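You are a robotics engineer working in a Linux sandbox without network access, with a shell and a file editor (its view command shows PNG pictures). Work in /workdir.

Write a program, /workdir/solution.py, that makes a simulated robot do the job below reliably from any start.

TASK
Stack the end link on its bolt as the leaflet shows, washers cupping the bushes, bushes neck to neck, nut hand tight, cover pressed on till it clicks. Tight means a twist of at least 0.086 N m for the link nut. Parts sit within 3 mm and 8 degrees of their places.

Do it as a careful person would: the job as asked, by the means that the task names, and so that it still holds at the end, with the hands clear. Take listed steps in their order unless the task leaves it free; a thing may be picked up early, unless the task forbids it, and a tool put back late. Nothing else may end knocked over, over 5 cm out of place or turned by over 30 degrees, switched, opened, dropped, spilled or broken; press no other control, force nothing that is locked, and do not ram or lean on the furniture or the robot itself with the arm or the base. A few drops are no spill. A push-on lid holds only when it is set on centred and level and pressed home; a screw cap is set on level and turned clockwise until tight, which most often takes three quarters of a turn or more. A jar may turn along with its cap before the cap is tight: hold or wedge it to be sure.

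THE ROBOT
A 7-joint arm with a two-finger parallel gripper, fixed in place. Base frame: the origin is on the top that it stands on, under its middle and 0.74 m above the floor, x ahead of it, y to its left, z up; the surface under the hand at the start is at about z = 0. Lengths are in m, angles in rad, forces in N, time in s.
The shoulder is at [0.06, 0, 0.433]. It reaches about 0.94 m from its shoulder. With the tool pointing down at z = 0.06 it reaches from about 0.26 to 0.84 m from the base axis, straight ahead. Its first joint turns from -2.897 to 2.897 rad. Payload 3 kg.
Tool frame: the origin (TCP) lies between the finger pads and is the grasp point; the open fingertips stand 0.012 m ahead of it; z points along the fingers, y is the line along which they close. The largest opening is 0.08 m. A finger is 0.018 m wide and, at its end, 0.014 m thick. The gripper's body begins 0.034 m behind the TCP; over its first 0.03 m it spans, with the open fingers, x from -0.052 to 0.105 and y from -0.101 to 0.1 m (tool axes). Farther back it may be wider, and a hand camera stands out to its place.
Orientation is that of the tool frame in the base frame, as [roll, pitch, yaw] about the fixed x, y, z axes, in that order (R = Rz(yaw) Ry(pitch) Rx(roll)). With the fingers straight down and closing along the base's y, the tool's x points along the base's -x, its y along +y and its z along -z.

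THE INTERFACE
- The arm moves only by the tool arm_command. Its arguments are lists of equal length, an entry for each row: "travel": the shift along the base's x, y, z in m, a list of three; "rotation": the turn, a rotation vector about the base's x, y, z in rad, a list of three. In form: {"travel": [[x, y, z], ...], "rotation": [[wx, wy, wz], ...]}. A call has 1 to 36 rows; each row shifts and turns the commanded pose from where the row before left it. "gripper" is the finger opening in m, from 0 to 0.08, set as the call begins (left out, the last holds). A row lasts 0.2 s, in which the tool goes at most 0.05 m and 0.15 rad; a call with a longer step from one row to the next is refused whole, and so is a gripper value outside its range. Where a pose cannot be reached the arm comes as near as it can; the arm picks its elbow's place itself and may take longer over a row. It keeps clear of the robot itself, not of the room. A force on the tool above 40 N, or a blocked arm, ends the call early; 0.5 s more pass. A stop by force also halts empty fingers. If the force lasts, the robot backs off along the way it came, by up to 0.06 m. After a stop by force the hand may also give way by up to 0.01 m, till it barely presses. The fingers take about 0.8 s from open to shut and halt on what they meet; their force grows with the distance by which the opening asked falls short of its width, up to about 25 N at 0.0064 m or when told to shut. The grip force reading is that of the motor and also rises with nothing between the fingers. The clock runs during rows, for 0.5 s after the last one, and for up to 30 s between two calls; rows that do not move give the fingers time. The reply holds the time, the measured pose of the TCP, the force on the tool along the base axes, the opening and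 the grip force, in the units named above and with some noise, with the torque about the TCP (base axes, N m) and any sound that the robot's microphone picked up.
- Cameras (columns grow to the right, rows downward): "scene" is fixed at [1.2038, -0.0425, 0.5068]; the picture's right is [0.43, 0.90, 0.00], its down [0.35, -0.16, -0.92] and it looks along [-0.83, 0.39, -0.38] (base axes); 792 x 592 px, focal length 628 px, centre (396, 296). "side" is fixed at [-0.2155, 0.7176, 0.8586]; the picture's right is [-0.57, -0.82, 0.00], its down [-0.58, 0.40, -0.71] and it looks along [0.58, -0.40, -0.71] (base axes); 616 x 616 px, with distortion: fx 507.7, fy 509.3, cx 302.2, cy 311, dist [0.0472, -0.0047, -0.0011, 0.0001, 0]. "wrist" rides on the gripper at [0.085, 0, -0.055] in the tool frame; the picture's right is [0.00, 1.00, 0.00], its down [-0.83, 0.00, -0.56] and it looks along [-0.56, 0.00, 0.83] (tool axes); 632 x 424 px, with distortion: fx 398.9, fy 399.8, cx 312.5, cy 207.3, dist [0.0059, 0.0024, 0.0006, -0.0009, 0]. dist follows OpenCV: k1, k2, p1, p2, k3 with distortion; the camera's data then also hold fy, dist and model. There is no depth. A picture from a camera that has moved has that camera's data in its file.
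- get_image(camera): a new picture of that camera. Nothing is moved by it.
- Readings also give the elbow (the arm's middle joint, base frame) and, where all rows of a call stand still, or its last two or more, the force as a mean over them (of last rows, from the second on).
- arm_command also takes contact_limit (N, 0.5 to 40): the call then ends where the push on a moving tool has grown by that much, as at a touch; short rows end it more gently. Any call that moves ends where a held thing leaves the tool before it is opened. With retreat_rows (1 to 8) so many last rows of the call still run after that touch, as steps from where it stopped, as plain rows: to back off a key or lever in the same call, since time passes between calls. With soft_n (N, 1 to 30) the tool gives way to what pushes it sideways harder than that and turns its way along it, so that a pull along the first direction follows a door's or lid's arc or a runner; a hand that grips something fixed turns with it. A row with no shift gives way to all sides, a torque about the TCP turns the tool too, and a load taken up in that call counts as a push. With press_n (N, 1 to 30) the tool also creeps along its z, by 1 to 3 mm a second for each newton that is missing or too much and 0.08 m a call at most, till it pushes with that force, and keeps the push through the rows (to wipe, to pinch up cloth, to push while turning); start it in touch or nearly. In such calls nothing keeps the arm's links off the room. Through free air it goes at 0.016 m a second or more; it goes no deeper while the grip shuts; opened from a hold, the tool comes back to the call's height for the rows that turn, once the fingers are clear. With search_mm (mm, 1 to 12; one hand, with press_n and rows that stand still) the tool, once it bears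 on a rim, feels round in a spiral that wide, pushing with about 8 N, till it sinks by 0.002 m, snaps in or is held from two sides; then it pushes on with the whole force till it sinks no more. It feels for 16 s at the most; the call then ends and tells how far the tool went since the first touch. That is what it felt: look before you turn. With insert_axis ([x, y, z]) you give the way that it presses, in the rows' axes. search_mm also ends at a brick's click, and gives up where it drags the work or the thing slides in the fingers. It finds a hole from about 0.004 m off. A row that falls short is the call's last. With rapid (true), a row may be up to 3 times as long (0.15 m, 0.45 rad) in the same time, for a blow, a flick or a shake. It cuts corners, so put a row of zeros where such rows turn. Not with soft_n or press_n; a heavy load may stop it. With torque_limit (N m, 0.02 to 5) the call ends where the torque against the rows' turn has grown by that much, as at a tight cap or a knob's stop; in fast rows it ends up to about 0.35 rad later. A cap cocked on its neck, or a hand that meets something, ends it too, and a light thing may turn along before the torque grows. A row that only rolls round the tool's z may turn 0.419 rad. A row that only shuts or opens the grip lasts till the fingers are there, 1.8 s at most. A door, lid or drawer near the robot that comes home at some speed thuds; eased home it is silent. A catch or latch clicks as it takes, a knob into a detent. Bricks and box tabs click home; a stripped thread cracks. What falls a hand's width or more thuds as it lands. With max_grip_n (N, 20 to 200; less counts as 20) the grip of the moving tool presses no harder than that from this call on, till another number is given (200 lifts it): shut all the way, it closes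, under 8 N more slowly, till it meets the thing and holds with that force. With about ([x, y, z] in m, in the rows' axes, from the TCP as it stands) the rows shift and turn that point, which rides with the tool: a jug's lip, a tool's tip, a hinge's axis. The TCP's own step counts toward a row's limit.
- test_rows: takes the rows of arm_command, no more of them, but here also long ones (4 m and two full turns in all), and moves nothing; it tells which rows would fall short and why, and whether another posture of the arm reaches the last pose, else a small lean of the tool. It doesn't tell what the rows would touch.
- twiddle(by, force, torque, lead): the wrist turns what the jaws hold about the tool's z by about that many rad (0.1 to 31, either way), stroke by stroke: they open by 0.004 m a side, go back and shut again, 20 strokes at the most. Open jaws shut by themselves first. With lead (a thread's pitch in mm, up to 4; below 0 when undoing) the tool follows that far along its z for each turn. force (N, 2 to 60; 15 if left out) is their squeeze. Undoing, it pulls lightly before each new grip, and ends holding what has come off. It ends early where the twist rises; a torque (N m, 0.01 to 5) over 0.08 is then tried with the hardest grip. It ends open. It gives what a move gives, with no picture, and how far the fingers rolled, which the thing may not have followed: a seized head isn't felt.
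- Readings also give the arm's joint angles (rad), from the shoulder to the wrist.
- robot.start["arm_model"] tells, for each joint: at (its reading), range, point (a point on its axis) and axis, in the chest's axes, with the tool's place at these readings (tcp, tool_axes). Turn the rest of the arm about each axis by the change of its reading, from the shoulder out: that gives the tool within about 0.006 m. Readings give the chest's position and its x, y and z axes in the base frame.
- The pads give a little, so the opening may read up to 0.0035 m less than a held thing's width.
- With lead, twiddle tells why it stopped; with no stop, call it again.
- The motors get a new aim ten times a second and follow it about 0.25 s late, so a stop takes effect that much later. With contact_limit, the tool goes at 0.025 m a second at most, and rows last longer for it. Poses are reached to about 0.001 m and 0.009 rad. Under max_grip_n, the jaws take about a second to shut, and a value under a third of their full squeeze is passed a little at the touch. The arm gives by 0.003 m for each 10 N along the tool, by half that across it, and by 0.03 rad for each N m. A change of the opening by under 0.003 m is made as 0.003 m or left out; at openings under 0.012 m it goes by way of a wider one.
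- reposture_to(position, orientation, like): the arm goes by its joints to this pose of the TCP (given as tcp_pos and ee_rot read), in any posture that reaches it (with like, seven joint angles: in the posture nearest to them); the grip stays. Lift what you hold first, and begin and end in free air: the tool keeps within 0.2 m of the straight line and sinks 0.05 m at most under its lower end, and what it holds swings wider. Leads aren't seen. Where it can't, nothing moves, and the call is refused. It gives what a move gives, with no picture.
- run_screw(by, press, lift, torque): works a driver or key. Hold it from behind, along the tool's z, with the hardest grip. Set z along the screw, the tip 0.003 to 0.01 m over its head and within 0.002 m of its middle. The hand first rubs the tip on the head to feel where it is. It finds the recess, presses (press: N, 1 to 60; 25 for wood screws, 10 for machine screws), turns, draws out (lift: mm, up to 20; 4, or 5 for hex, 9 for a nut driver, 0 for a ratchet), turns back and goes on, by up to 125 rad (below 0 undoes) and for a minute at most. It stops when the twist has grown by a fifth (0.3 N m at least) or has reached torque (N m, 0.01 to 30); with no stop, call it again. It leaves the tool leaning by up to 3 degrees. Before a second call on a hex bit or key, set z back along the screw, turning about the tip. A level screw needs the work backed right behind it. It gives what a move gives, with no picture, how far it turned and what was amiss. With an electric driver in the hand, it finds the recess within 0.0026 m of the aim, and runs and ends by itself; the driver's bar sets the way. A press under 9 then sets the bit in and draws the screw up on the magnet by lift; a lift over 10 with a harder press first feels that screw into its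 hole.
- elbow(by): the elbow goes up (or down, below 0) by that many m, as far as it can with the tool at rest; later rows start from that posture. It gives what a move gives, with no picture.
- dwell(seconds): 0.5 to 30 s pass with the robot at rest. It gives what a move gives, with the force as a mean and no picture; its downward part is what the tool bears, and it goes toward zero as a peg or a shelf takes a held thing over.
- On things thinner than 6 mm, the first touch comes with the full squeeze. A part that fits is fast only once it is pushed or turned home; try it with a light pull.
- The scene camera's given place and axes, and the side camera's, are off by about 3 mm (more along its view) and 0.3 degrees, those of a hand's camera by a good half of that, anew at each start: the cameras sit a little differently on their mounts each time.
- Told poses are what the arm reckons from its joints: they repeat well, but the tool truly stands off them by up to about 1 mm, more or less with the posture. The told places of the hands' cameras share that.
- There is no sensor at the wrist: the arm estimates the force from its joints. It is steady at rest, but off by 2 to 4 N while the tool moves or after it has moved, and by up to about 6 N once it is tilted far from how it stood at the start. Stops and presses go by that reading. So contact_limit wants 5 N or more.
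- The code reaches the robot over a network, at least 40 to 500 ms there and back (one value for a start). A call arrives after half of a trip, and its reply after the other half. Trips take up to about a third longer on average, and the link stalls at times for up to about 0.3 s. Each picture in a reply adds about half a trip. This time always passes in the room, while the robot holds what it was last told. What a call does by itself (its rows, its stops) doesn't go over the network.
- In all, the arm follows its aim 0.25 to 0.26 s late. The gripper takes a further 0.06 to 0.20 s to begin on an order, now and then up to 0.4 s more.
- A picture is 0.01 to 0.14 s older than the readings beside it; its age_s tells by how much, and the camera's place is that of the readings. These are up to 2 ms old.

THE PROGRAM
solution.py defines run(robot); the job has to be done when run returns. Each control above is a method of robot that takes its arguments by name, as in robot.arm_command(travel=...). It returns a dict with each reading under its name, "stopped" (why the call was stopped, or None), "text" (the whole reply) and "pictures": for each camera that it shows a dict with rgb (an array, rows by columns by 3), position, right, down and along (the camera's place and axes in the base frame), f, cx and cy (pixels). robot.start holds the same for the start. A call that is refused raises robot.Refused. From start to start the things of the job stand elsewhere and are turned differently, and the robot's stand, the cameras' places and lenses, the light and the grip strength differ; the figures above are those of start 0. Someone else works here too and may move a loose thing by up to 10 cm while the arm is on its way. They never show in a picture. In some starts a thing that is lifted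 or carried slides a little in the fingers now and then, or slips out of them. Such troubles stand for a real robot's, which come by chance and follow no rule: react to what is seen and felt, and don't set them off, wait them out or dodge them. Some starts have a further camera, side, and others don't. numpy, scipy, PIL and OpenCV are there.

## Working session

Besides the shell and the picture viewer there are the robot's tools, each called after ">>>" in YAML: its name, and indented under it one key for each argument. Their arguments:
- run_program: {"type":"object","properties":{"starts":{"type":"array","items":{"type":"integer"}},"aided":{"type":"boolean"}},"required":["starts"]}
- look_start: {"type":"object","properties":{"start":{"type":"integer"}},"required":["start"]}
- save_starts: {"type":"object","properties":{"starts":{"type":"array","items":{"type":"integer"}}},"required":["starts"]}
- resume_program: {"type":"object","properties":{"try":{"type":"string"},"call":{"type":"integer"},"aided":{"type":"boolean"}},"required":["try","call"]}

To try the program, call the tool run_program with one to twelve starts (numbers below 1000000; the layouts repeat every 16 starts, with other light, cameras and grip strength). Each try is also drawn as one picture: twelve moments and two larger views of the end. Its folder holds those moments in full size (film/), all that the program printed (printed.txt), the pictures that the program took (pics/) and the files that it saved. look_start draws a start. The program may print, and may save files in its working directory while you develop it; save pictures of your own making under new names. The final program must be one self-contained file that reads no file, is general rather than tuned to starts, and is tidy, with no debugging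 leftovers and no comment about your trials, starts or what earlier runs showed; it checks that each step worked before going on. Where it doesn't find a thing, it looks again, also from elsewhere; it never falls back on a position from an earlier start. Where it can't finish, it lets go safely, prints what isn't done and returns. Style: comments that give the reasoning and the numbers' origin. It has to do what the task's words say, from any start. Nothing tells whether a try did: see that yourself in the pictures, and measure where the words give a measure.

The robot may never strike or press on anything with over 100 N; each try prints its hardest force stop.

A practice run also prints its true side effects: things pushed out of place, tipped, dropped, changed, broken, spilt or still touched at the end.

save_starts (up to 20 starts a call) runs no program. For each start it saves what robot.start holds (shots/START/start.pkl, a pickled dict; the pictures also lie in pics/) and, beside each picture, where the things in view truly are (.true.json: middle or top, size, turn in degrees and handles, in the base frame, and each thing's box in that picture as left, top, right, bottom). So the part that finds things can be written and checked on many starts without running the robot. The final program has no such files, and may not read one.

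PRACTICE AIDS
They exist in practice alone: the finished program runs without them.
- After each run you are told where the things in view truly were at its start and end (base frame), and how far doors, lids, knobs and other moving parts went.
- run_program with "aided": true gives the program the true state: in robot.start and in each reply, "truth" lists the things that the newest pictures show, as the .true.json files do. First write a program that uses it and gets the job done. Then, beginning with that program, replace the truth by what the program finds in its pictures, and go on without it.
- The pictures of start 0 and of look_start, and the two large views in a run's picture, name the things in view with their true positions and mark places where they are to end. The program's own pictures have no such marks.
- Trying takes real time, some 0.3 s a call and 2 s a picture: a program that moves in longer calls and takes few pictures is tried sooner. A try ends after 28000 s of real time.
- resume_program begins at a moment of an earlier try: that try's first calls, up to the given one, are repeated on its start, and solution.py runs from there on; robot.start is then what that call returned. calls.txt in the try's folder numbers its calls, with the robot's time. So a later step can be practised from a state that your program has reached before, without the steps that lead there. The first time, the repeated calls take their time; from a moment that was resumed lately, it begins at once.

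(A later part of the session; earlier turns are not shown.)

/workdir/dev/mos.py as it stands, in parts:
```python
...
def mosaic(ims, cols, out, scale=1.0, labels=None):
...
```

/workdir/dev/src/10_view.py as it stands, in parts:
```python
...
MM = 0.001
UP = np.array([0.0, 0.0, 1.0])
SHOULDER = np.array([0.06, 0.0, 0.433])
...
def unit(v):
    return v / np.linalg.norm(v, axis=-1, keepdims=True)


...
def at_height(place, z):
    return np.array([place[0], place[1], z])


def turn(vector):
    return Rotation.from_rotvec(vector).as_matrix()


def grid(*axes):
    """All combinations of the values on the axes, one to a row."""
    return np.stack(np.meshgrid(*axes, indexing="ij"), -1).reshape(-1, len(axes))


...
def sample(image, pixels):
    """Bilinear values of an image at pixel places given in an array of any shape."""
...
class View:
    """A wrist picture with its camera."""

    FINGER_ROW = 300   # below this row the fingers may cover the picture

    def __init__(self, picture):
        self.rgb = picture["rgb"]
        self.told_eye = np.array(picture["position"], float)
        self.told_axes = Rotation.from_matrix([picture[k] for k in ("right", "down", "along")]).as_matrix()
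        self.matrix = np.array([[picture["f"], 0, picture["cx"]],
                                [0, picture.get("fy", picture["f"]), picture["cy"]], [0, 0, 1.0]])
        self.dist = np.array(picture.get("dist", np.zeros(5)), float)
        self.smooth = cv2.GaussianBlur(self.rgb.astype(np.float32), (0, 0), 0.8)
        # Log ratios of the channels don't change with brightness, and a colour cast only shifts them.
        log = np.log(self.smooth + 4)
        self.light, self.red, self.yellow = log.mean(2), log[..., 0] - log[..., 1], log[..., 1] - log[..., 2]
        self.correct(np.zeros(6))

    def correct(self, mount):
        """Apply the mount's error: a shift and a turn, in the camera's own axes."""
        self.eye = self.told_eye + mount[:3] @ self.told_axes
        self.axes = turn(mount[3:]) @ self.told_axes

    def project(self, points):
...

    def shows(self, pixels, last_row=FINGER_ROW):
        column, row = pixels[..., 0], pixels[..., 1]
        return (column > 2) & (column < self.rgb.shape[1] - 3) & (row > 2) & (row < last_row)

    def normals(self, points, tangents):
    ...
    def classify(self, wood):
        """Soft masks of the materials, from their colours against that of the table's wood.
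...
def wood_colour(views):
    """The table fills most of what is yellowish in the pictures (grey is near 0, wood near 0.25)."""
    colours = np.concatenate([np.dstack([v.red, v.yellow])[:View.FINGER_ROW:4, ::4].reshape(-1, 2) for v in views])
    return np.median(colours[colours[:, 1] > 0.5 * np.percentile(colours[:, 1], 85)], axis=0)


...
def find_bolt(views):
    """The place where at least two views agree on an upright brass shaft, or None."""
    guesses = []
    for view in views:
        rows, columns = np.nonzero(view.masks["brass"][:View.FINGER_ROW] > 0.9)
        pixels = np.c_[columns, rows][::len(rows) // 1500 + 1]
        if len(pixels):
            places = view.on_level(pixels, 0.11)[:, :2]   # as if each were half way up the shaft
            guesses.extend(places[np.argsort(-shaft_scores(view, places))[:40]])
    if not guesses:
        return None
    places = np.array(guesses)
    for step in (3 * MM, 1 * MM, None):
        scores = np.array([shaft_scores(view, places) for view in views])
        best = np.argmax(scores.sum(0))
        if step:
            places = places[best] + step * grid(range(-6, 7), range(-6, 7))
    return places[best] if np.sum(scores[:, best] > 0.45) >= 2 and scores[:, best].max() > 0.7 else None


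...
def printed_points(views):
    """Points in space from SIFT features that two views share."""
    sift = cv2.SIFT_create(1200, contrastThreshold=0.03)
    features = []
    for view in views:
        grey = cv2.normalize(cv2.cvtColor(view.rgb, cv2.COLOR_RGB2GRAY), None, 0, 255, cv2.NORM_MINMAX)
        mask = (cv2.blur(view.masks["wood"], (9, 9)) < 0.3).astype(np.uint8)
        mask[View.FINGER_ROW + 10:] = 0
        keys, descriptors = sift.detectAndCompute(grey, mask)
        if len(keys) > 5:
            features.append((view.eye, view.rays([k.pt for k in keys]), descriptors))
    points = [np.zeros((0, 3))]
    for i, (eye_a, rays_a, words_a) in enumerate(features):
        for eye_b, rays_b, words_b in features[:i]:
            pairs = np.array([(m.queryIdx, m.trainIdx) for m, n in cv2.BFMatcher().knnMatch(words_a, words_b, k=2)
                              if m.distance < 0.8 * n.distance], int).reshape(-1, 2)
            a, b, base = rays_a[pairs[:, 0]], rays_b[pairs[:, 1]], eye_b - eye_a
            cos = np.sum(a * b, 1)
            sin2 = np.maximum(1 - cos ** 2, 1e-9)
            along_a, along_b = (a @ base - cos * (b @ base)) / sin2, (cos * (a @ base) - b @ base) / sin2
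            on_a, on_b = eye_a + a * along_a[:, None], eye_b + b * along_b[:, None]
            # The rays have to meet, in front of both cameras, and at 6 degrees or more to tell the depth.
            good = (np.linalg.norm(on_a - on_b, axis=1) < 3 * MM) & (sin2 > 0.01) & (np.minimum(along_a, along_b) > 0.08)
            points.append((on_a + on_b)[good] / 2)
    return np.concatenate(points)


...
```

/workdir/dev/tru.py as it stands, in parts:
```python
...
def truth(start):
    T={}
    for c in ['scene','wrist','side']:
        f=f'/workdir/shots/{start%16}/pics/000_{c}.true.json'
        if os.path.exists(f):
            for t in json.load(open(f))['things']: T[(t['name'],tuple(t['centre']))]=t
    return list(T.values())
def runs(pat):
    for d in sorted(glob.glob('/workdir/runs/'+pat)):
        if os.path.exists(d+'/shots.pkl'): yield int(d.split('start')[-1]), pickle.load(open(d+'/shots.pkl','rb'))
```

```bash
cd /workdir; cat dev/e6.py; cat dev/e8.py; cat dev/t1.py; cat dev/tru.py; cat dev/mos.py; cat dev/cam.py
```

```text
def near(a,name):
    return [(t['centre'],t['yaw'],t['tilt'],t['foot_top_z']) for t in a.last['truth'] if t['name']==name]
def txt(r): print('   |', ' | '.join(l for l in r['text'].split('\n') if not l.startswith(('chest','elbow','ee_rot'))))
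def trim(a,p):
    m,_=a.meas(); e=np.array(p)-m
    if 0.0004<np.linalg.norm(e)<0.004: a.go(a.p+e,rest=1)
def run(robot):
    a = Arm(robot)
    B=np.array([0.4495,0.290]); top=0.177
    a.go([0.4,0.3,0.3])
    seq=[('cup washer',(0.214,0.247),0.035,1.0,-0.35,0.032,0.005),('link bush',(0.602,0.425),0.014,1.5,0,0.03,0.014),('link bush',(0.686,0.137),0.016,0.2+np.pi,-0.45,0.03,0.014),('cup washer',(0.301,0.225),0.032,0.8,0,0.032,0.005),
         ('link spacer',(0.67,0.314),0.04,0.8,0,0.019,0.04),
         ('cup washer',(0.317,0.287),0.034,0.8,0,0.032,0.005),('link bush',(0.449,0.402),0.014,1.9,0,0.03,0.014),('link bush',(0.656,0.269),0.014,1.25,0,0.03,0.014),('cup washer',(0.23,0.309),0.033,1.0,-0.2,0.032,0.005),
         ('link nut',(0.527,0.138),0.0145,np.radians(-154+180),0,0.02,0.0145),('nut cover',(0.721,0.371),0.015,1.0,0,0.026,0.015)]
    for name,xy,z,yaw,lean,w,hang in seq:
        if yaw>3: a.go(a.p,down(1.8))
        a.go([xy[0],xy[1],0.25],down(yaw,lean),gripper=w+0.016); a.go([xy[0],xy[1],z+0.04],rest=1); a.look()
        a.go([xy[0],xy[1],z],step=0.01,contact_limit=10,rest=1); trim(a,[xy[0],xy[1],z]); a.show('at'); print(a.last['joint angles'])
        if lean: a.look('scene'); a.look('side')
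        a.go(a.p,gripper=0.0,rest=3)
        a.go(a.p+[0,0,0.02],step=0.005)
        a.go([xy[0],xy[1],0.25]); 
        if yaw>3: a.go(a.p,down(1.8,lean))
        a.go([B[0],B[1],0.25],down(0.57,lean)); 
        h=top+0.005+hang
        a.go([B[0],B[1],h],rest=1); trim(a,[B[0],B[1],h]); a.show('over'); a.look()
        r=a.go([a.p[0],a.p[1],top-0.022],step=0.005,contact_limit=6); a.show('down'); a.look()
        if name=='link nut':
            for by in (6.3,20,31,31):
                a.last=robot.twiddle(by=by,force=15,torque=0.12,lead=1.5); txt(a.last); a.p,a.R=a.meas(); a.look(); a.last=robot.dwell(seconds=0.5); print(near(a,'link nut'))
        elif name=='nut cover':
            print(near(a,name))
            a.last=robot.arm_command(travel=[[0,0,0]]*15,rotation=[[0,0,0]]*15,press_n=25); txt(a.last); a.p,a.R=a.meas(); a.look(); a.last=robot.dwell(seconds=0.5); print(near(a,name))
            r=a.go(a.p,gripper=w+0.012,rest=4)
        else: r=a.go(a.p,gripper=w+0.012,rest=4)
        a.go([a.p[0],a.p[1],0.225]); a.look()
        a.go([a.p[0],a.p[1],0.25])
    print([(t['name'],t['centre'],t['tilt'],t['foot_top_z']) for t in a.last['truth'] if np.hypot(t['centre'][0]-B[0],t['centre'][1]-B[1])<0.03])
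    a.save()
def run(robot):
    a = Arm(robot)
    az=np.arctan2(a.p[1],a.p[0]-0.06); yaw=0.0
    for rel in (-1.9,-1.0,-0.1,0.8,1.7,2.6,3.5):
        d=az+rel-yaw; n=int(np.ceil(abs(d)/0.35)); yaw+=d
        a.last=robot.arm_command(travel=[[0,0,0]]*(n+1),rotation=[[0,0,d/n]]*n+[[0,0,0]])
        a.look(); a.shots[-1].update(tcp=a.last['tcp_pos'],rot=a.last['ee_rot'])
    print(a.last['joint angles'],a.last['time'])
    a.save()
import sys,time; sys.path.insert(0,'/workdir/dev'); from tru import *
exec(open('/workdir/dev/src/10_view.py').read())
np.set_printoptions(precision=3,suppress=True,linewidth=200)
for st,S in runs('009_*'):
    t=time.time(); V=[View(s['pic']) for s in S]; w=wood_colour(V)
    for v in V: v.classify(w)
    b=find_bolt(V); t1=time.time()-t
    print(st,w,b,None if b is None else np.array([shaft_scores(v,b[None])[0] for v in V]).round(1),round(t1,1),end=' ')
    if b is None: print(); continue
    print('vice',np.degrees(vice_angle(V,b)).round())
    for A,B,back in find_sheets(V,b): print('    sheet mid',((A+B)/2+back*0.0965)[:2],'w',np.linalg.norm(A-B).round(3),'yaw',(np.degrees(np.arctan2(back[1],back[0]))-90).round(),end='')
    print('  TRUE',[(t['centre'][:2],t['size'][0],t['yaw']) for t in truth(st) if 'leaf' in t['name']])
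import json,os,pickle,glob,numpy as np
def truth(start):
    T={}
    for c in ['scene','wrist','side']:
        f=f'/workdir/shots/{start%16}/pics/000_{c}.true.json'
        if os.path.exists(f):
            for t in json.load(open(f))['things']: T[(t['name'],tuple(t['centre']))]=t
    return list(T.values())
def runs(pat):
    for d in sorted(glob.glob('/workdir/runs/'+pat)):
        if os.path.exists(d+'/shots.pkl'): yield int(d.split('start')[-1]), pickle.load(open(d+'/shots.pkl','rb'))
import cv2, numpy as np, sys
def mosaic(ims, cols, out, scale=1.0, labels=None):
    ims=[cv2.resize(i,None,fx=scale,fy=scale,interpolation=cv2.INTER_AREA if scale<1 else cv2.INTER_CUBIC) if scale!=1 else i.copy() for i in ims]
    h=max(i.shape[0] for i in ims); w=max(i.shape[1] for i in ims)
    rows=(len(ims)+cols-1)//cols
    M=np.zeros((rows*h,cols*w,3),np.uint8)
    for k,i in enumerate(ims):
        if i.ndim==2: i=cv2.cvtColor(i,cv2.COLOR_GRAY2BGR)
        if labels: i=np.ascontiguousarray(i); cv2.putText(i,str(labels[k]),(3,13),0,0.45,(0,255,255),1)
        M[k//cols*h:k//cols*h+i.shape[0],k%cols*w:k%cols*w+i.shape[1]]=i
    cv2.imwrite(out,M)
if __name__=='__main__':
    out,cols,scale=sys.argv[1],int(sys.argv[2]),float(sys.argv[3])
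    mosaic([cv2.imread(f) for f in sys.argv[4:]],cols,out,scale,[f.split('/')[-1][:-4] for f in sys.argv[4:]])
import numpy as np, cv2
class Cam:
    def __init__(s,pic):
        s.p=np.array(pic['position'],float); R=np.array([pic['right'],pic['down'],pic['along']],float)
        u,_,vt=np.linalg.svd(R); s.R=u@vt
        s.K=np.array([[pic['f'],0,pic['cx']],[0,pic.get('fy',pic['f']),pic['cy']],[0,0,1.]])
        s.d=np.array(pic.get('dist',np.zeros(5)),float); s.rgb=pic['rgb']
    def proj(s,X):
        X=np.asarray(X,float); c=(X-s.p)@s.R.T; x=c[...,0]/c[...,2]; y=c[...,1]/c[...,2]
        k1,k2,p1,p2,k3=s.d; r2=x*x+y*y; f=1+k1*r2+k2*r2*r2+k3*r2**3
        xd=x*f+2*p1*x*y+p2*(r2+2*x*x); yd=y*f+p1*(r2+2*y*y)+2*p2*x*y
        return np.stack([xd*s.K[0,0]+s.K[0,2],yd*s.K[1,1]+s.K[1,2]],-1)
    def ray(s,uv):
        n=cv2.undistortPoints(np.array(uv,float).reshape(-1,1,2),s.K,s.d).reshape(-1,2)
        d=np.c_[n,np.ones(len(n))]@s.R; d/=np.linalg.norm(d,axis=1)[:,None]
        return d.reshape(np.shape(uv)[:-1]+(3,))
    def on(s,uv,z):
        d=s.ray(uv); return s.p+d*((z-s.p[2])/d[...,2])[...,None]
def tri(cams,uvs):
    A=np.zeros((3,3));b=np.zeros(3)
    for c,uv in zip(cams,uvs):
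        d=c.ray(uv); M=np.eye(3)-np.outer(d,d); A+=M; b+=M@c.p
    return np.linalg.solve(A,b)
```

View /workdir/start0/pics/000_scene.png

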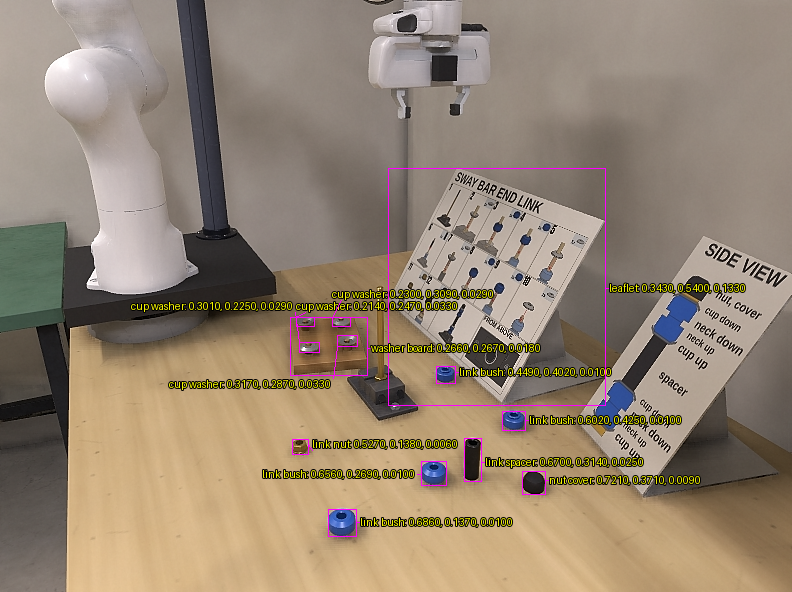

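```bash
cd /workdir; python3 - <<'E'
import sys; sys.path.insert(0,'dev')
from tru import *; from mos import mosaic
import cv2
S=dict(runs('009_*'))
mosaic([s['pic']['rgb'][...,::-1] for s in S[19]]+[s['pic']['rgb'][...,::-1] for s in S[26]][:5],3,'dev/m.png',0.8)
for st in (0,3): 
    for t in truth(st): print(st,t['name'],t['centre'],t['size'],t['yaw'],t.get('tilt'))
E
```

```text
0 cup washer [0.214, 0.247, 0.033] [0.032, 0.032, 0.006] -14.0 0
0 link bush [0.602, 0.425, 0.01] [0.03, 0.03, 0.019] -1.0 0
0 link bush [0.686, 0.137, 0.01] [0.03, 0.03, 0.019] -20.0 180
0 cup washer [0.23, 0.309, 0.029] [0.032, 0.032, 0.006] -14.0 180
0 link spacer [0.67, 0.314, 0.025] [0.019, 0.019, 0.05] -134.0 0
0 cup washer [0.317, 0.287, 0.033] [0.032, 0.032, 0.006] -14.0 0
0 link bush [0.449, 0.402, 0.01] [0.03, 0.03, 0.019] 142.0 0
0 link bush [0.656, 0.269, 0.01] [0.03, 0.03, 0.019] 4.0 180
0 cup washer [0.301, 0.225, 0.029] [0.032, 0.032, 0.006] -14.0 180
0 link nut [0.527, 0.138, 0.006] [0.021, 0.02, 0.011] -154.0 0
0 nut cover [0.721, 0.371, 0.009] [0.026, 0.026, 0.017] -50.0 0
0 leaflet [0.343, 0.54, 0.133] [0.42, 0.193, 0.265] -1.0 0
0 washer board [0.266, 0.267, 0.018] [0.17, 0.12, 0.036] -14.0 0
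3 cup washer [0.168, -0.39, 0.033] [0.032, 0.032, 0.006] -19.0 0
3 link bush [0.361, -0.415, 0.01] [0.03, 0.03, 0.019] 10.0 0
3 link bush [0.782, -0.36, 0.01] [0.03, 0.03, 0.019] -13.0 180
3 cup washer [0.189, -0.329, 0.029] [0.032, 0.032, 0.006] -19.0 180
3 link spacer [0.665, -0.206, 0.025] [0.019, 0.019, 0.05] -94.0 0
3 cup washer [0.274, -0.359, 0.033] [0.032, 0.032, 0.006] -19.0 0
3 link bush [0.604, -0.179, 0.01] [0.03, 0.03, 0.019] 62.0 0
3 link bush [0.625, -0.28, 0.01] [0.03, 0.03, 0.019] 3.0 180
3 cup washer [0.253, -0.419, 0.029] [0.032, 0.032, 0.006] -19.0 180
3 link nut [0.716, -0.151, 0.006] [0.021, 0.02, 0.011] -25.0 0
3 nut cover [0.541, -0.312, 0.009] [0.026, 0.026, 0.017] -63.0 0
3 washer board [0.221, -0.374, 0.018] [0.17, 0.12, 0.036] -19.0 0
```

View /workdir/dev/m.png

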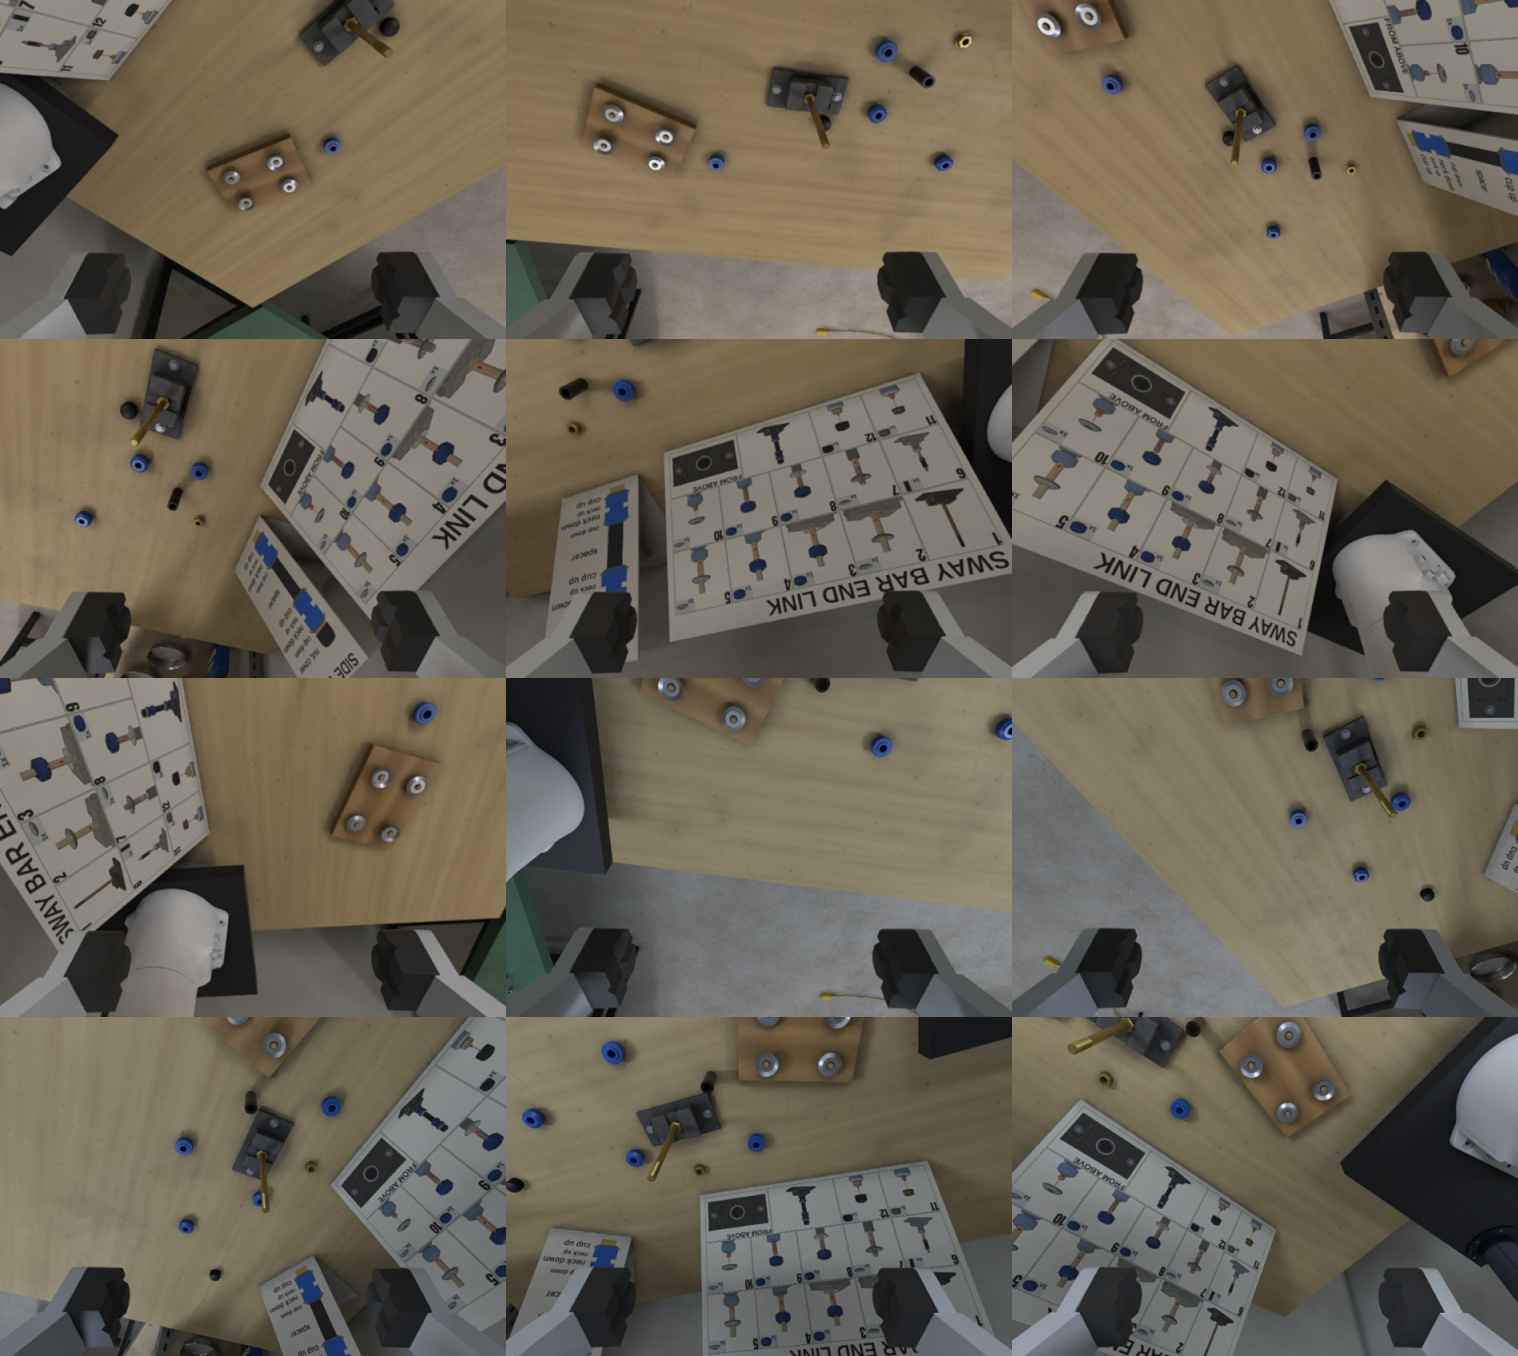

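```bash
cd /workdir; python3 - <<'E'
import pickle,numpy as np,json
s=pickle.load(open('shots/0/start.pkl','rb'))
print(s.keys()); print(json.dumps(s['arm_model'])[:1800])
for i in range(16):
    s=pickle.load(open(f'shots/{i}/start.pkl','rb'))
    p=s['pictures']['wrist']
    print(i,s['tcp_pos'],s['ee_rot'],s['chest position'],s['joint angles'],round(p['f']),p['rgb'].shape,list(s['pictures']))
E
```

```text
dict_keys(['stopped', 'text', 'time', 'tcp_pos', 'ee_rot', 'ft_force', 'torque', 'opening', 'grip_force', 'joint angles', 'elbow', 'chest position', 'chest axes', 'pictures', 'arm_model'])
{"at": [1.05959, -0.08273, 0.05044, 2.25741, 0.00524, 0.96691, 1.10706], "range": [[-2.86234, 2.86234], [-1.72788, 1.72788], [-2.86234, 2.86234], [0.10472, 3.03687], [-2.86234, 2.86234], [-0.57596, 3.12414], [-3.64774, 2.07694]], "point": [[0.06, 0.0, 0.0], [0.06, 0.0, 0.0], [0.0472, -0.0228, 0.315], [0.0838, 0.0509, 0.3218], [0.2458, 0.3756, 0.1716], [0.2458, 0.3756, 0.1716], [0.2852, 0.4543, 0.0646]], "axis": [[0.0, 0.0, 1.0], [-0.8721, 0.4893, 0.0], [-0.0405, -0.0721, 0.9966], [-0.8956, 0.4449, -0.0042], [0.3683, 0.7361, -0.5679], [-0.8942, 0.4476, 0.0001], [-0.0002, -0.0001, -1.0]], "slides": [false, false, false, false, false, false, false], "tcp": [0.2851, 0.4543, -0.0354], "tool_axes": [[-1.0, 0.0003, 0.0002], [0.0003, 1.0, -0.0001], [-0.0002, -0.0001, -1.0]]}
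0 [0.2854, 0.4543, 0.3976] [3.141, 0.0, -3.141] [-0.0001, -0.0002, 0.4329] [1.059, -0.082, 0.051, 2.257, 0.005, 0.967, 1.107] 399 (424, 632, 3) ['scene', 'wrist', 'side']
1 [0.4459, 0.1667, 0.4261] [3.141, 0.0, -3.141] [-0.0002, 0.0, 0.4329] [0.377, -0.379, 0.028, 2.484, 0.012, 1.037, 0.398] 399 (424, 632, 3) ['scene', 'wrist', 'side']
2 [0.4295, -0.1267, 0.4578] [3.141, 0.003, -3.138] [-0.0001, 0.0001, 0.4328] [-0.319, -0.508, -0.01, 2.508, -0.003, 1.138, -0.33] 399 (424, 632, 3) ['scene', 'wrist', 'side']
3 [0.1323, -0.5391, 0.4156] [-3.141, -0.002, -3.14] [-0.0001, -0.0, 0.4331] [-1.429, 0.005, -0.007, 2.105, -0.002, 1.033, -1.436] 399 (424, 632, 3) ['scene', 'wrist', 'side']
4 [0.4415, -0.0249, 0.4058] [-3.138, 0.005, -3.135] [-0.0001, -0.0001, 0.4329] [-0.044, -0.483, -0.019, 2.628, -0.014, 0.993, -0.061] 399 (424, 632, 3) ['scene', 'wrist', 'side']
5 [0.2387, 0.3828, 0.4367] [-3.142, 0.0, -3.142] [0.0002, -0.0, 0.4332] [1.108, -0.384, 0.024, 2.459, 0.012, 1.066, 1.124] 399 (424, 632, 3) ['scene', 'wrist', 'side']
6 [0.1996, -0.3262, 0.4444] [3.142, 0.0, -3.14] [0.0001, -0.0, 0.433] [-1.155, -0.62, -0.01, 2.625, -0.007, 1.136, -1.162] 399 (424, 632, 3) ['scene', 'wrist', 'side']
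7 [0.402, -0.2585, 0.4393] [3.142, 0.0, -3.142] [-0.0002, 0.0, 0.433] [-0.218, -0.398, -0.398, 2.431, -0.169, 1.086, -0.51] 399 (424, 632, 3) ['scene', 'wrist', 'side']
8 [0.0658, -0.4513, 0.4218] [3.142, 0.0, -3.139] [-0.0001, 0.0001, 0.4328] [-1.543, -0.278, -0.014, 2.4, -0.005, 1.021, -1.555] 399 (424, 632, 3) ['scene', 'wrist', 'side']
9 [0.3584, 0.3929, 0.3905] [-3.141, 0.0, 3.142] [-0.0002, -0.0, 0.4331] [0.862, -0.113, 0.058, 2.313, 0.009, 0.942, 0.915] 399 (424, 632, 3) ['scene', 'wrist', 'side']
10 [0.4175, 0.2471, 0.3884] [3.141, 0.0, -3.142] [0.0002, -0.0001, 0.433] [0.654, -0.288, -0.049, 2.501, -0.017, 0.929, 0.618] 399 (424, 632, 3) ['scene', 'wrist', 'side']
11 [0.2811, 0.3823, 0.3697] [3.142, 0.0, 3.142] [-0.0001, -0.0, 0.433] [1.023, -0.237, 0.023, 2.505, 0.007, 0.874, 1.04] 399 (424, 632, 3) ['scene', 'wrist', 'side']
12 [0.3549, 0.1508, 0.449] [3.142, 0.0, -3.142] [0.0001, 0.0001, 0.4328] [0.45, -0.709, 0.021, 2.672, 0.014, 1.18, 0.459] 399 (424, 632, 3) ['scene', 'wrist', 'side']
13 [0.3264, 0.2036, 0.457] [3.14, -0.001, -3.142] [0.0, 0.0001, 0.433] [0.089, -0.792, 0.48, 2.632, 0.354, 1.262, 0.328] 399 (424, 632, 3) ['scene', 'wrist', 'side']
14 [0.1713, 0.4296, 0.4141] [-3.141, 0.0, 3.141] [0.0001, 0.0002, 0.4331] [1.279, -0.291, 0.037, 2.435, 0.012, 0.998, 1.307] 399 (424, 632, 3) ['scene', 'wrist', 'side']
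15 [0.2036, 0.3645, 0.4213] [3.142, 0.0, -3.141] [-0.0001, 0.0001, 0.4331] [1.162, -0.468, 0.031, 2.571, 0.017, 1.038, 1.183] 399 (424, 632, 3) ['scene', 'wrist', 'side']
```

```bash
cd /workdir; python3 dev/mos.py dev/m.png 4 0.5 shots/{2,3,4,8,10,11,13,15}/pics/000_scene.png
```

```text
(no output)
```

View /workdir/dev/m.png

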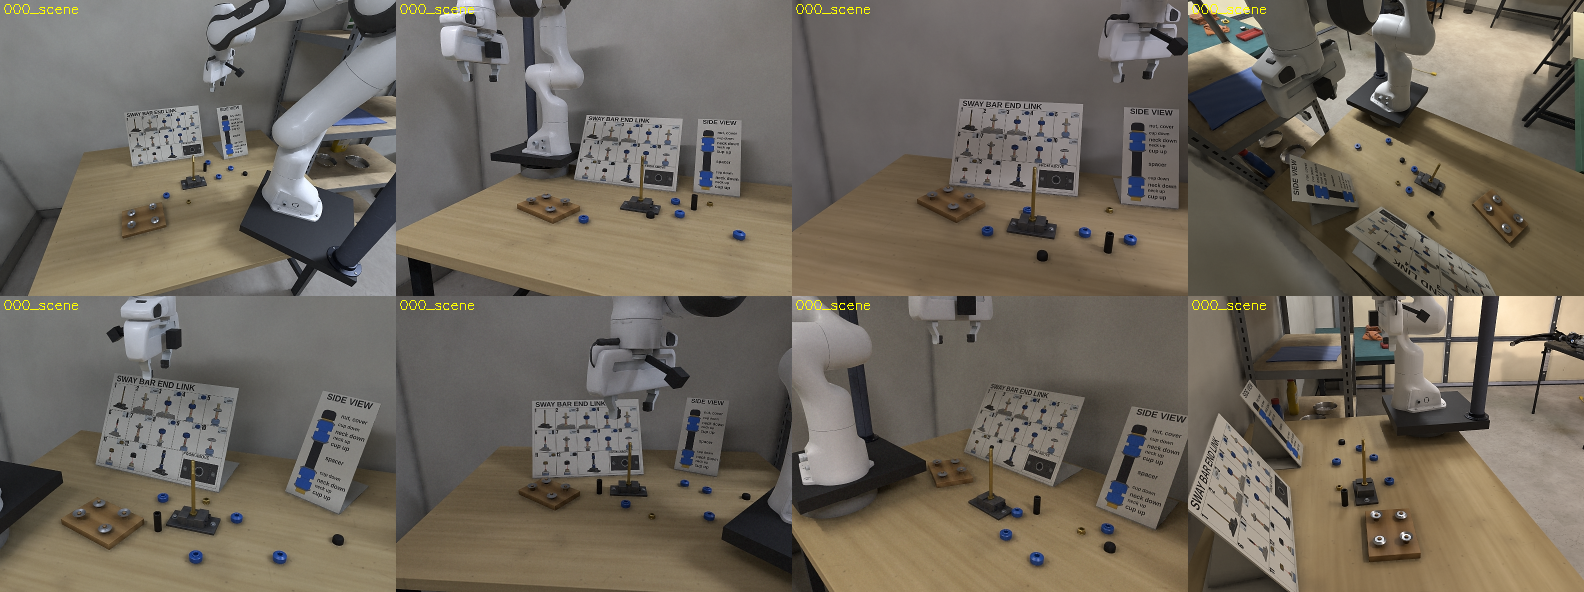

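```bash
cd /workdir; python3 - <<'E'
import re
p='dev/src/10_view.py'; s=open(p).read()
s=s.replace('''    FINGER_ROW = 300   # below this row the fingers may cover the picture

    def __init__(self, picture):
''','''    def __init__(self, picture, covers):
        """covers are the sets of points whose hulls hide the scene: the fingers and what they hold."""
''')
s=s.replace('''        self.correct(np.zeros(6))

''','''        self.correct(np.zeros(6))
        covered = np.pad(np.zeros(np.subtract(self.light.shape, 2), np.uint8), 1, constant_values=1)
        for points in covers:
            cv2.fillConvexPoly(covered, cv2.convexHull(self.project(points).astype(np.int32)), 1)
        self.open = 1.0 - cv2.dilate(covered, np.ones((5, 5), np.uint8)).astype(np.float32)

''',1)
s=s.replace('''    def shows(self, pixels, last_row=FINGER_ROW):
        column, row = pixels[..., 0], pixels[..., 1]
        return (column > 2) & (column < self.rgb.shape[1] - 3) & (row > 2) & (row < last_row)
''','''    def shows(self, pixels):
        return sample(self.open, pixels) > 0.5
''')
s=s.replace("np.dstack([v.red, v.yellow])[:View.FINGER_ROW:4, ::4].reshape(-1, 2)","np.dstack([v.red, v.yellow])[v.open > 0][::13]")
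s=s.replace('view.masks["brass"][:View.FINGER_ROW] > 0.9','view.masks["brass"] * view.open > 0.9')
s=s.replace('''        mask = (cv2.blur(view.masks["wood"], (9, 9)) < 0.3).astype(np.uint8)
        mask[View.FINGER_ROW + 10:] = 0
''','''        mask = ((cv2.blur(view.masks["wood"], (9, 9)) < 0.3) * view.open).astype(np.uint8)
''')
open(p,'w').write(s)
E
cat > dev/src/40_arm.py <<'E'


# ---------------------------------------------------------------- the arm

def tool_axes(yaw, lean=0.0):
    """Fingers down, the camera looking toward yaw; a lean below 0 swings the camera's side up."""
    return turn(np.multiply.outer(yaw, UP)) @ turn(np.multiply.outer(lean, [0, -1.0, 0])) @ np.diag([-1.0, 1, -1])


def bearing(place):
    """The direction of a place from the arm's first joint."""
    return np.arctan2(place[1] - SHOULDER[1], place[0] - SHOULDER[0])


def spin_between(first, second):
    return Rotation.from_matrix(second @ np.swapaxes(first, -1, -2)).as_rotvec()


def finger_corners(opening):
    """The corners of the two fingers in the tool frame, with room for the camera mount's error."""
    return [grid([-0.012, 0.013], side * (opening / 2 + np.array([-0.002, 0.03])), [-0.03, 0.014]) for side in (-1, 1)]


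class Chain:
    """The arm's joints, to tell which poses it reaches with the elbow straight up."""

    def __init__(self, start):
        model = start["arm_model"]
        self.at, self.limits = np.array(model["at"]), np.array(model["range"])
        self.points = np.r_[model["point"], [model["tcp"]]] + start["chest position"]
        self.axes = unit(np.array(model["axis"]))
        self.tool = Rotation.from_euler("xyz", start["ee_rot"]).as_matrix()

    def forward(self, angles):
        """For rows of joint angles: points on the joints (then the TCP), their axes and the tool's axes."""
        rotation, points, axes = np.tile(np.eye(3), (len(angles), 1, 1)), [np.tile(self.points[0], (len(angles), 1))], []
        for j in range(7):
            axes.append(rotation @ self.axes[j])
            rotation = rotation @ turn(np.outer(angles[:, j] - self.at[j], self.axes[j]))
            points.append(points[-1] + rotation @ (self.points[j + 1] - self.points[j]))
        return np.stack(points, 1), np.stack(axes, 1), rotation @ self.tool

    def solve(self, positions, twists, leans):
        """Joint angles for poses whose yaw is twist from the bearing, and their room to the limits."""
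        bearings = bearing(positions.T)
        goal_axes = tool_axes(bearings + twists, leans)
        angles = np.tile([0, 0.4, 0, 1.9, 0, 0.85, 0], (len(positions), 1))
        angles[:, 0], angles[:, 6] = bearings, -twists
        for _ in range(25):
            points, axes, tool = self.forward(angles)
            error = np.c_[positions - points[:, 7], 0.3 * spin_between(tool, goal_axes)]
            effect = np.concatenate([np.cross(axes, points[:, 7:] - points[:, :7]), 0.3 * axes], 2)
            effect[:, 2] = 0   # the third joint stays at 0, which keeps the elbow up
            step = np.linalg.solve(effect @ effect.swapaxes(1, 2) + 1e-4 * np.eye(7), effect @ error[..., None])[..., 0]
            angles += step * np.minimum(1, 0.35 / (np.abs(step).max(1, keepdims=True) + 1e-9))
        room = np.minimum(angles - self.limits[:, 0], self.limits[:, 1] - angles).min(1)
        room = np.minimum(room, angles[:, 3] - 0.6)   # the elbow is straight at about 0.47
        return angles, np.where(np.linalg.norm(error, axis=1) < MM, room, -1)


class Arm:
    """The robot's controls, with the commanded pose (aim) kept beside the measured one."""

    def __init__(self, robot):
        self.robot, self.chain = robot, Chain(robot.start)
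        self.mount, self.wood = np.zeros(6), None
        self.note(robot.start)

    def note(self, reply):
        self.reply, self.opening = reply, reply["opening"]
        self.position = np.array(reply["tcp_pos"])
        self.axes = Rotation.from_euler("xyz", reply["ee_rot"]).as_matrix()
        self.aim = self.position, self.axes
        return reply

    def rows(self, poses, step):
        travel, rotation = [], []
        for (start, start_axes), (end, end_axes) in zip([self.aim] + poses, poses):
            shift, spin = end - start, spin_between(start_axes, end_axes)
            count = int(max(np.linalg.norm(shift) / step, np.linalg.norm(spin) / 0.14)) + 1
            travel += [(shift / count).tolist()] * count
            rotation += [(spin / count).tolist()] * count
        return travel, rotation

    def follow(self, poses, step=0.04, **options):
        """Go through the poses in straight lines; False if a call was stopped."""
        travel, rotation = self.rows(poses, step)
        for first in range(0, len(travel), 36):
            rows = slice(first, first + 36)
            if self.note(self.robot.arm_command(travel=travel[rows], rotation=rotation[rows], **options))["stopped"]:
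                return False
        self.aim = poses[-1]
        return True

    def go(self, position, axes=None, step=0.04, **options):
        return self.follow([(np.array(position), self.aim[1] if axes is None else axes)], step, **options)

    def stand(self, rows, **options):
        aim = self.aim
        self.note(self.robot.arm_command(travel=[[0, 0, 0]] * rows, rotation=[[0, 0, 0]] * rows, **options))
        self.aim = aim

    def reposture(self, position, twist, lean=0.0):
        """Go by the joints, which also undoes the elbow's drift from earlier turns of the hand."""
        angles, _ = self.chain.solve(np.array([position]), np.array([twist]), np.array([lean]))
        axes = tool_axes(bearing(position) + twist, lean)
        self.note(self.robot.reposture_to(position=list(map(float, position)), like=angles[0].tolist(),
                                          orientation=Rotation.from_matrix(axes).as_euler("xyz").tolist()))
        self.aim = np.array(position), axes

    def look(self, covers=None):
        """A wrist picture; covers are points in the tool frame whose hulls hide the scene."""
        covers = finger_corners(self.opening) if covers is None else covers
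        view = View(self.robot.get_image(camera="wrist")["pictures"]["wrist"],
                    [self.position + points @ self.axes.T for points in covers])
        view.correct(self.mount)
        if self.wood is not None:
            view.classify(self.wood)
        return view
E
cat > dev/rec.py <<'E'


# ---- development only: record pictures
import pickle
SHOTS = []
_look = Arm.look
def _rec_look(self, covers=None):
    v = _look(self, covers)
    import sys
    SHOTS.append(dict(pic=dict(rgb=cv2.imencode('.png', v.rgb)[1], position=v.told_eye, right=v.told_axes[0], down=v.told_axes[1], along=v.told_axes[2], f=v.matrix[0,0], fy=v.matrix[1,1], cx=v.matrix[0,2], cy=v.matrix[1,2], dist=v.dist),
        tcp=self.position, axes=self.axes, op=self.opening, q=self.reply['joint angles'], mount=self.mount, wood=self.wood, covers=covers, time=self.reply['time'], truth=self.reply.get('truth'), tag=sys._getframe(1).f_code.co_name, note=dict(NOTE)))
    return v
NOTE = {}
Arm.look = _rec_look
_run = run
def run(robot):
    try:
        _run(robot)
    finally:
        pickle.dump(SHOTS, open('shots.pkl', 'wb'))
E
cat > dev/e9.py <<'E'
def run(robot):
    a=Arm(robot); p=a.position; V=[]
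    T=(-1.8,-0.9,0,0.9,1.8,2.7,3.5)
    for tw in T:
        a.reposture(p,tw); V.append(a.look()); print(a.reply['time'],(a.position-p).round(4),a.reply['joint angles'],a.reply['stopped'])
    a.wood=wood_colour(V)
    for v in V: v.classify(a.wood)
    b=find_bolt(V)
    for tw in T[::-1]:
        a.reposture(at_height(b,0.33),tw); a.look()
    a.go(at_height(b,0.225))
    for tw in (-1.8,-0.3,1.3,2.9):
        a.reposture(at_height(b,0.225),tw); a.look()
    for tw,le in ((3.14,-0.5),(0,-0.5),(0,0.3)):
        a.go(at_height(b,0.30)); a.reposture(at_height(b,0.30),tw,le); a.look(); a.go(at_height(b,0.225)); a.look()
    print(a.reply['time'])
E
cat dev/src/*.py dev/e9.py dev/rec.py > solution.py
python3 - <<'E'
import pickle,time
exec(open('/workdir/dev/src/10_view.py').read()+open('/workdir/dev/src/40_arm.py').read())
np.set_printoptions(precision=3,suppress=True,linewidth=200)
s=pickle.load(open('/workdir/shots/7/start.pkl','rb')); c=Chain(s)
P=np.array([[.45,.29,.33],[.45,.29,.014],[.12,-.189,.014],[.12,-.189,.014],[.12,-.189,.2],[.844,.275,.015],[.844,.275,.015],[.85,0,.015],[.82,0,.015],[.257,.058,.014],[.257,.058,.014],[.5,0,.1],[.32,0,.014],[.32,0,.25]])
t=time.time();q,r=c.solve(P,np.array([0,3.4,0,0,0,3.14,3.14,0,0,0,0,1.57,0,0]),np.array([0,0,0,-.5,-.5,-.45,-.7,0,0,-.3,-.5,-.6,0,0])); print(time.time()-t)
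pts=c.forward(q)[0]
print(np.c_[P,q,r,np.linalg.norm(pts[:,4]-SHOULDER,axis=1)])
E
```

```text
0.0067555904388427734
[[ 0.45   0.29   0.33   0.639 -0.041  0.     2.403  0.001  0.779 -0.002  0.634  0.411]
 [ 0.45   0.29   0.014  0.638  0.791  0.     2.263 -0.008  0.087 -3.394  0.253  0.451]
 [ 0.12  -0.189  0.014 -1.263  0.897  0.     2.956 -0.001 -0.711  0.    -0.135  0.239]
 [ 0.12  -0.189  0.014 -1.258  0.674  0.     2.785  0.017  0.183 -0.013  0.252  0.294]
 [ 0.12  -0.189  0.2   -1.263 -0.207  0.     3.013  0.001  0.836 -0.001  0.024  0.22 ]
 [ 0.844  0.275  0.015  0.337  1.577  0.     0.697 -0.003  0.418 -3.138  0.097  0.715]
 [ 0.844  0.275  0.015  0.335  1.562  0.     0.866 -0.02   0.014 -3.123  0.166  0.705]
 [ 0.85   0.     0.015 -0.     1.712  0.     0.276  0.001  1.148 -0.001 -1.     0.716]
 [ 0.82   0.     0.015 -0.     1.395  0.     0.878  0.001  0.869 -0.001  0.278  0.704]
 [ 0.257  0.058  0.014  0.285  0.7    0.     2.869 -0.002 -0.128 -0.     0.168  0.267]
 [ 0.257  0.058  0.014  0.287  0.671  0.     2.768  0.005  0.202 -0.005  0.269  0.3  ]
 [ 0.5    0.     0.1    0.124  0.521  0.     2.36  -1.105  0.677 -0.422  0.677  0.424]
 [ 0.32   0.     0.014 -0.001  0.785  0.     2.851 -0.001 -0.495 -0.     0.081  0.273]
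 [ 0.32   0.     0.25  -0.    -0.548  0.     3.156  0.001  0.533 -0.002 -0.119  0.174]]
```

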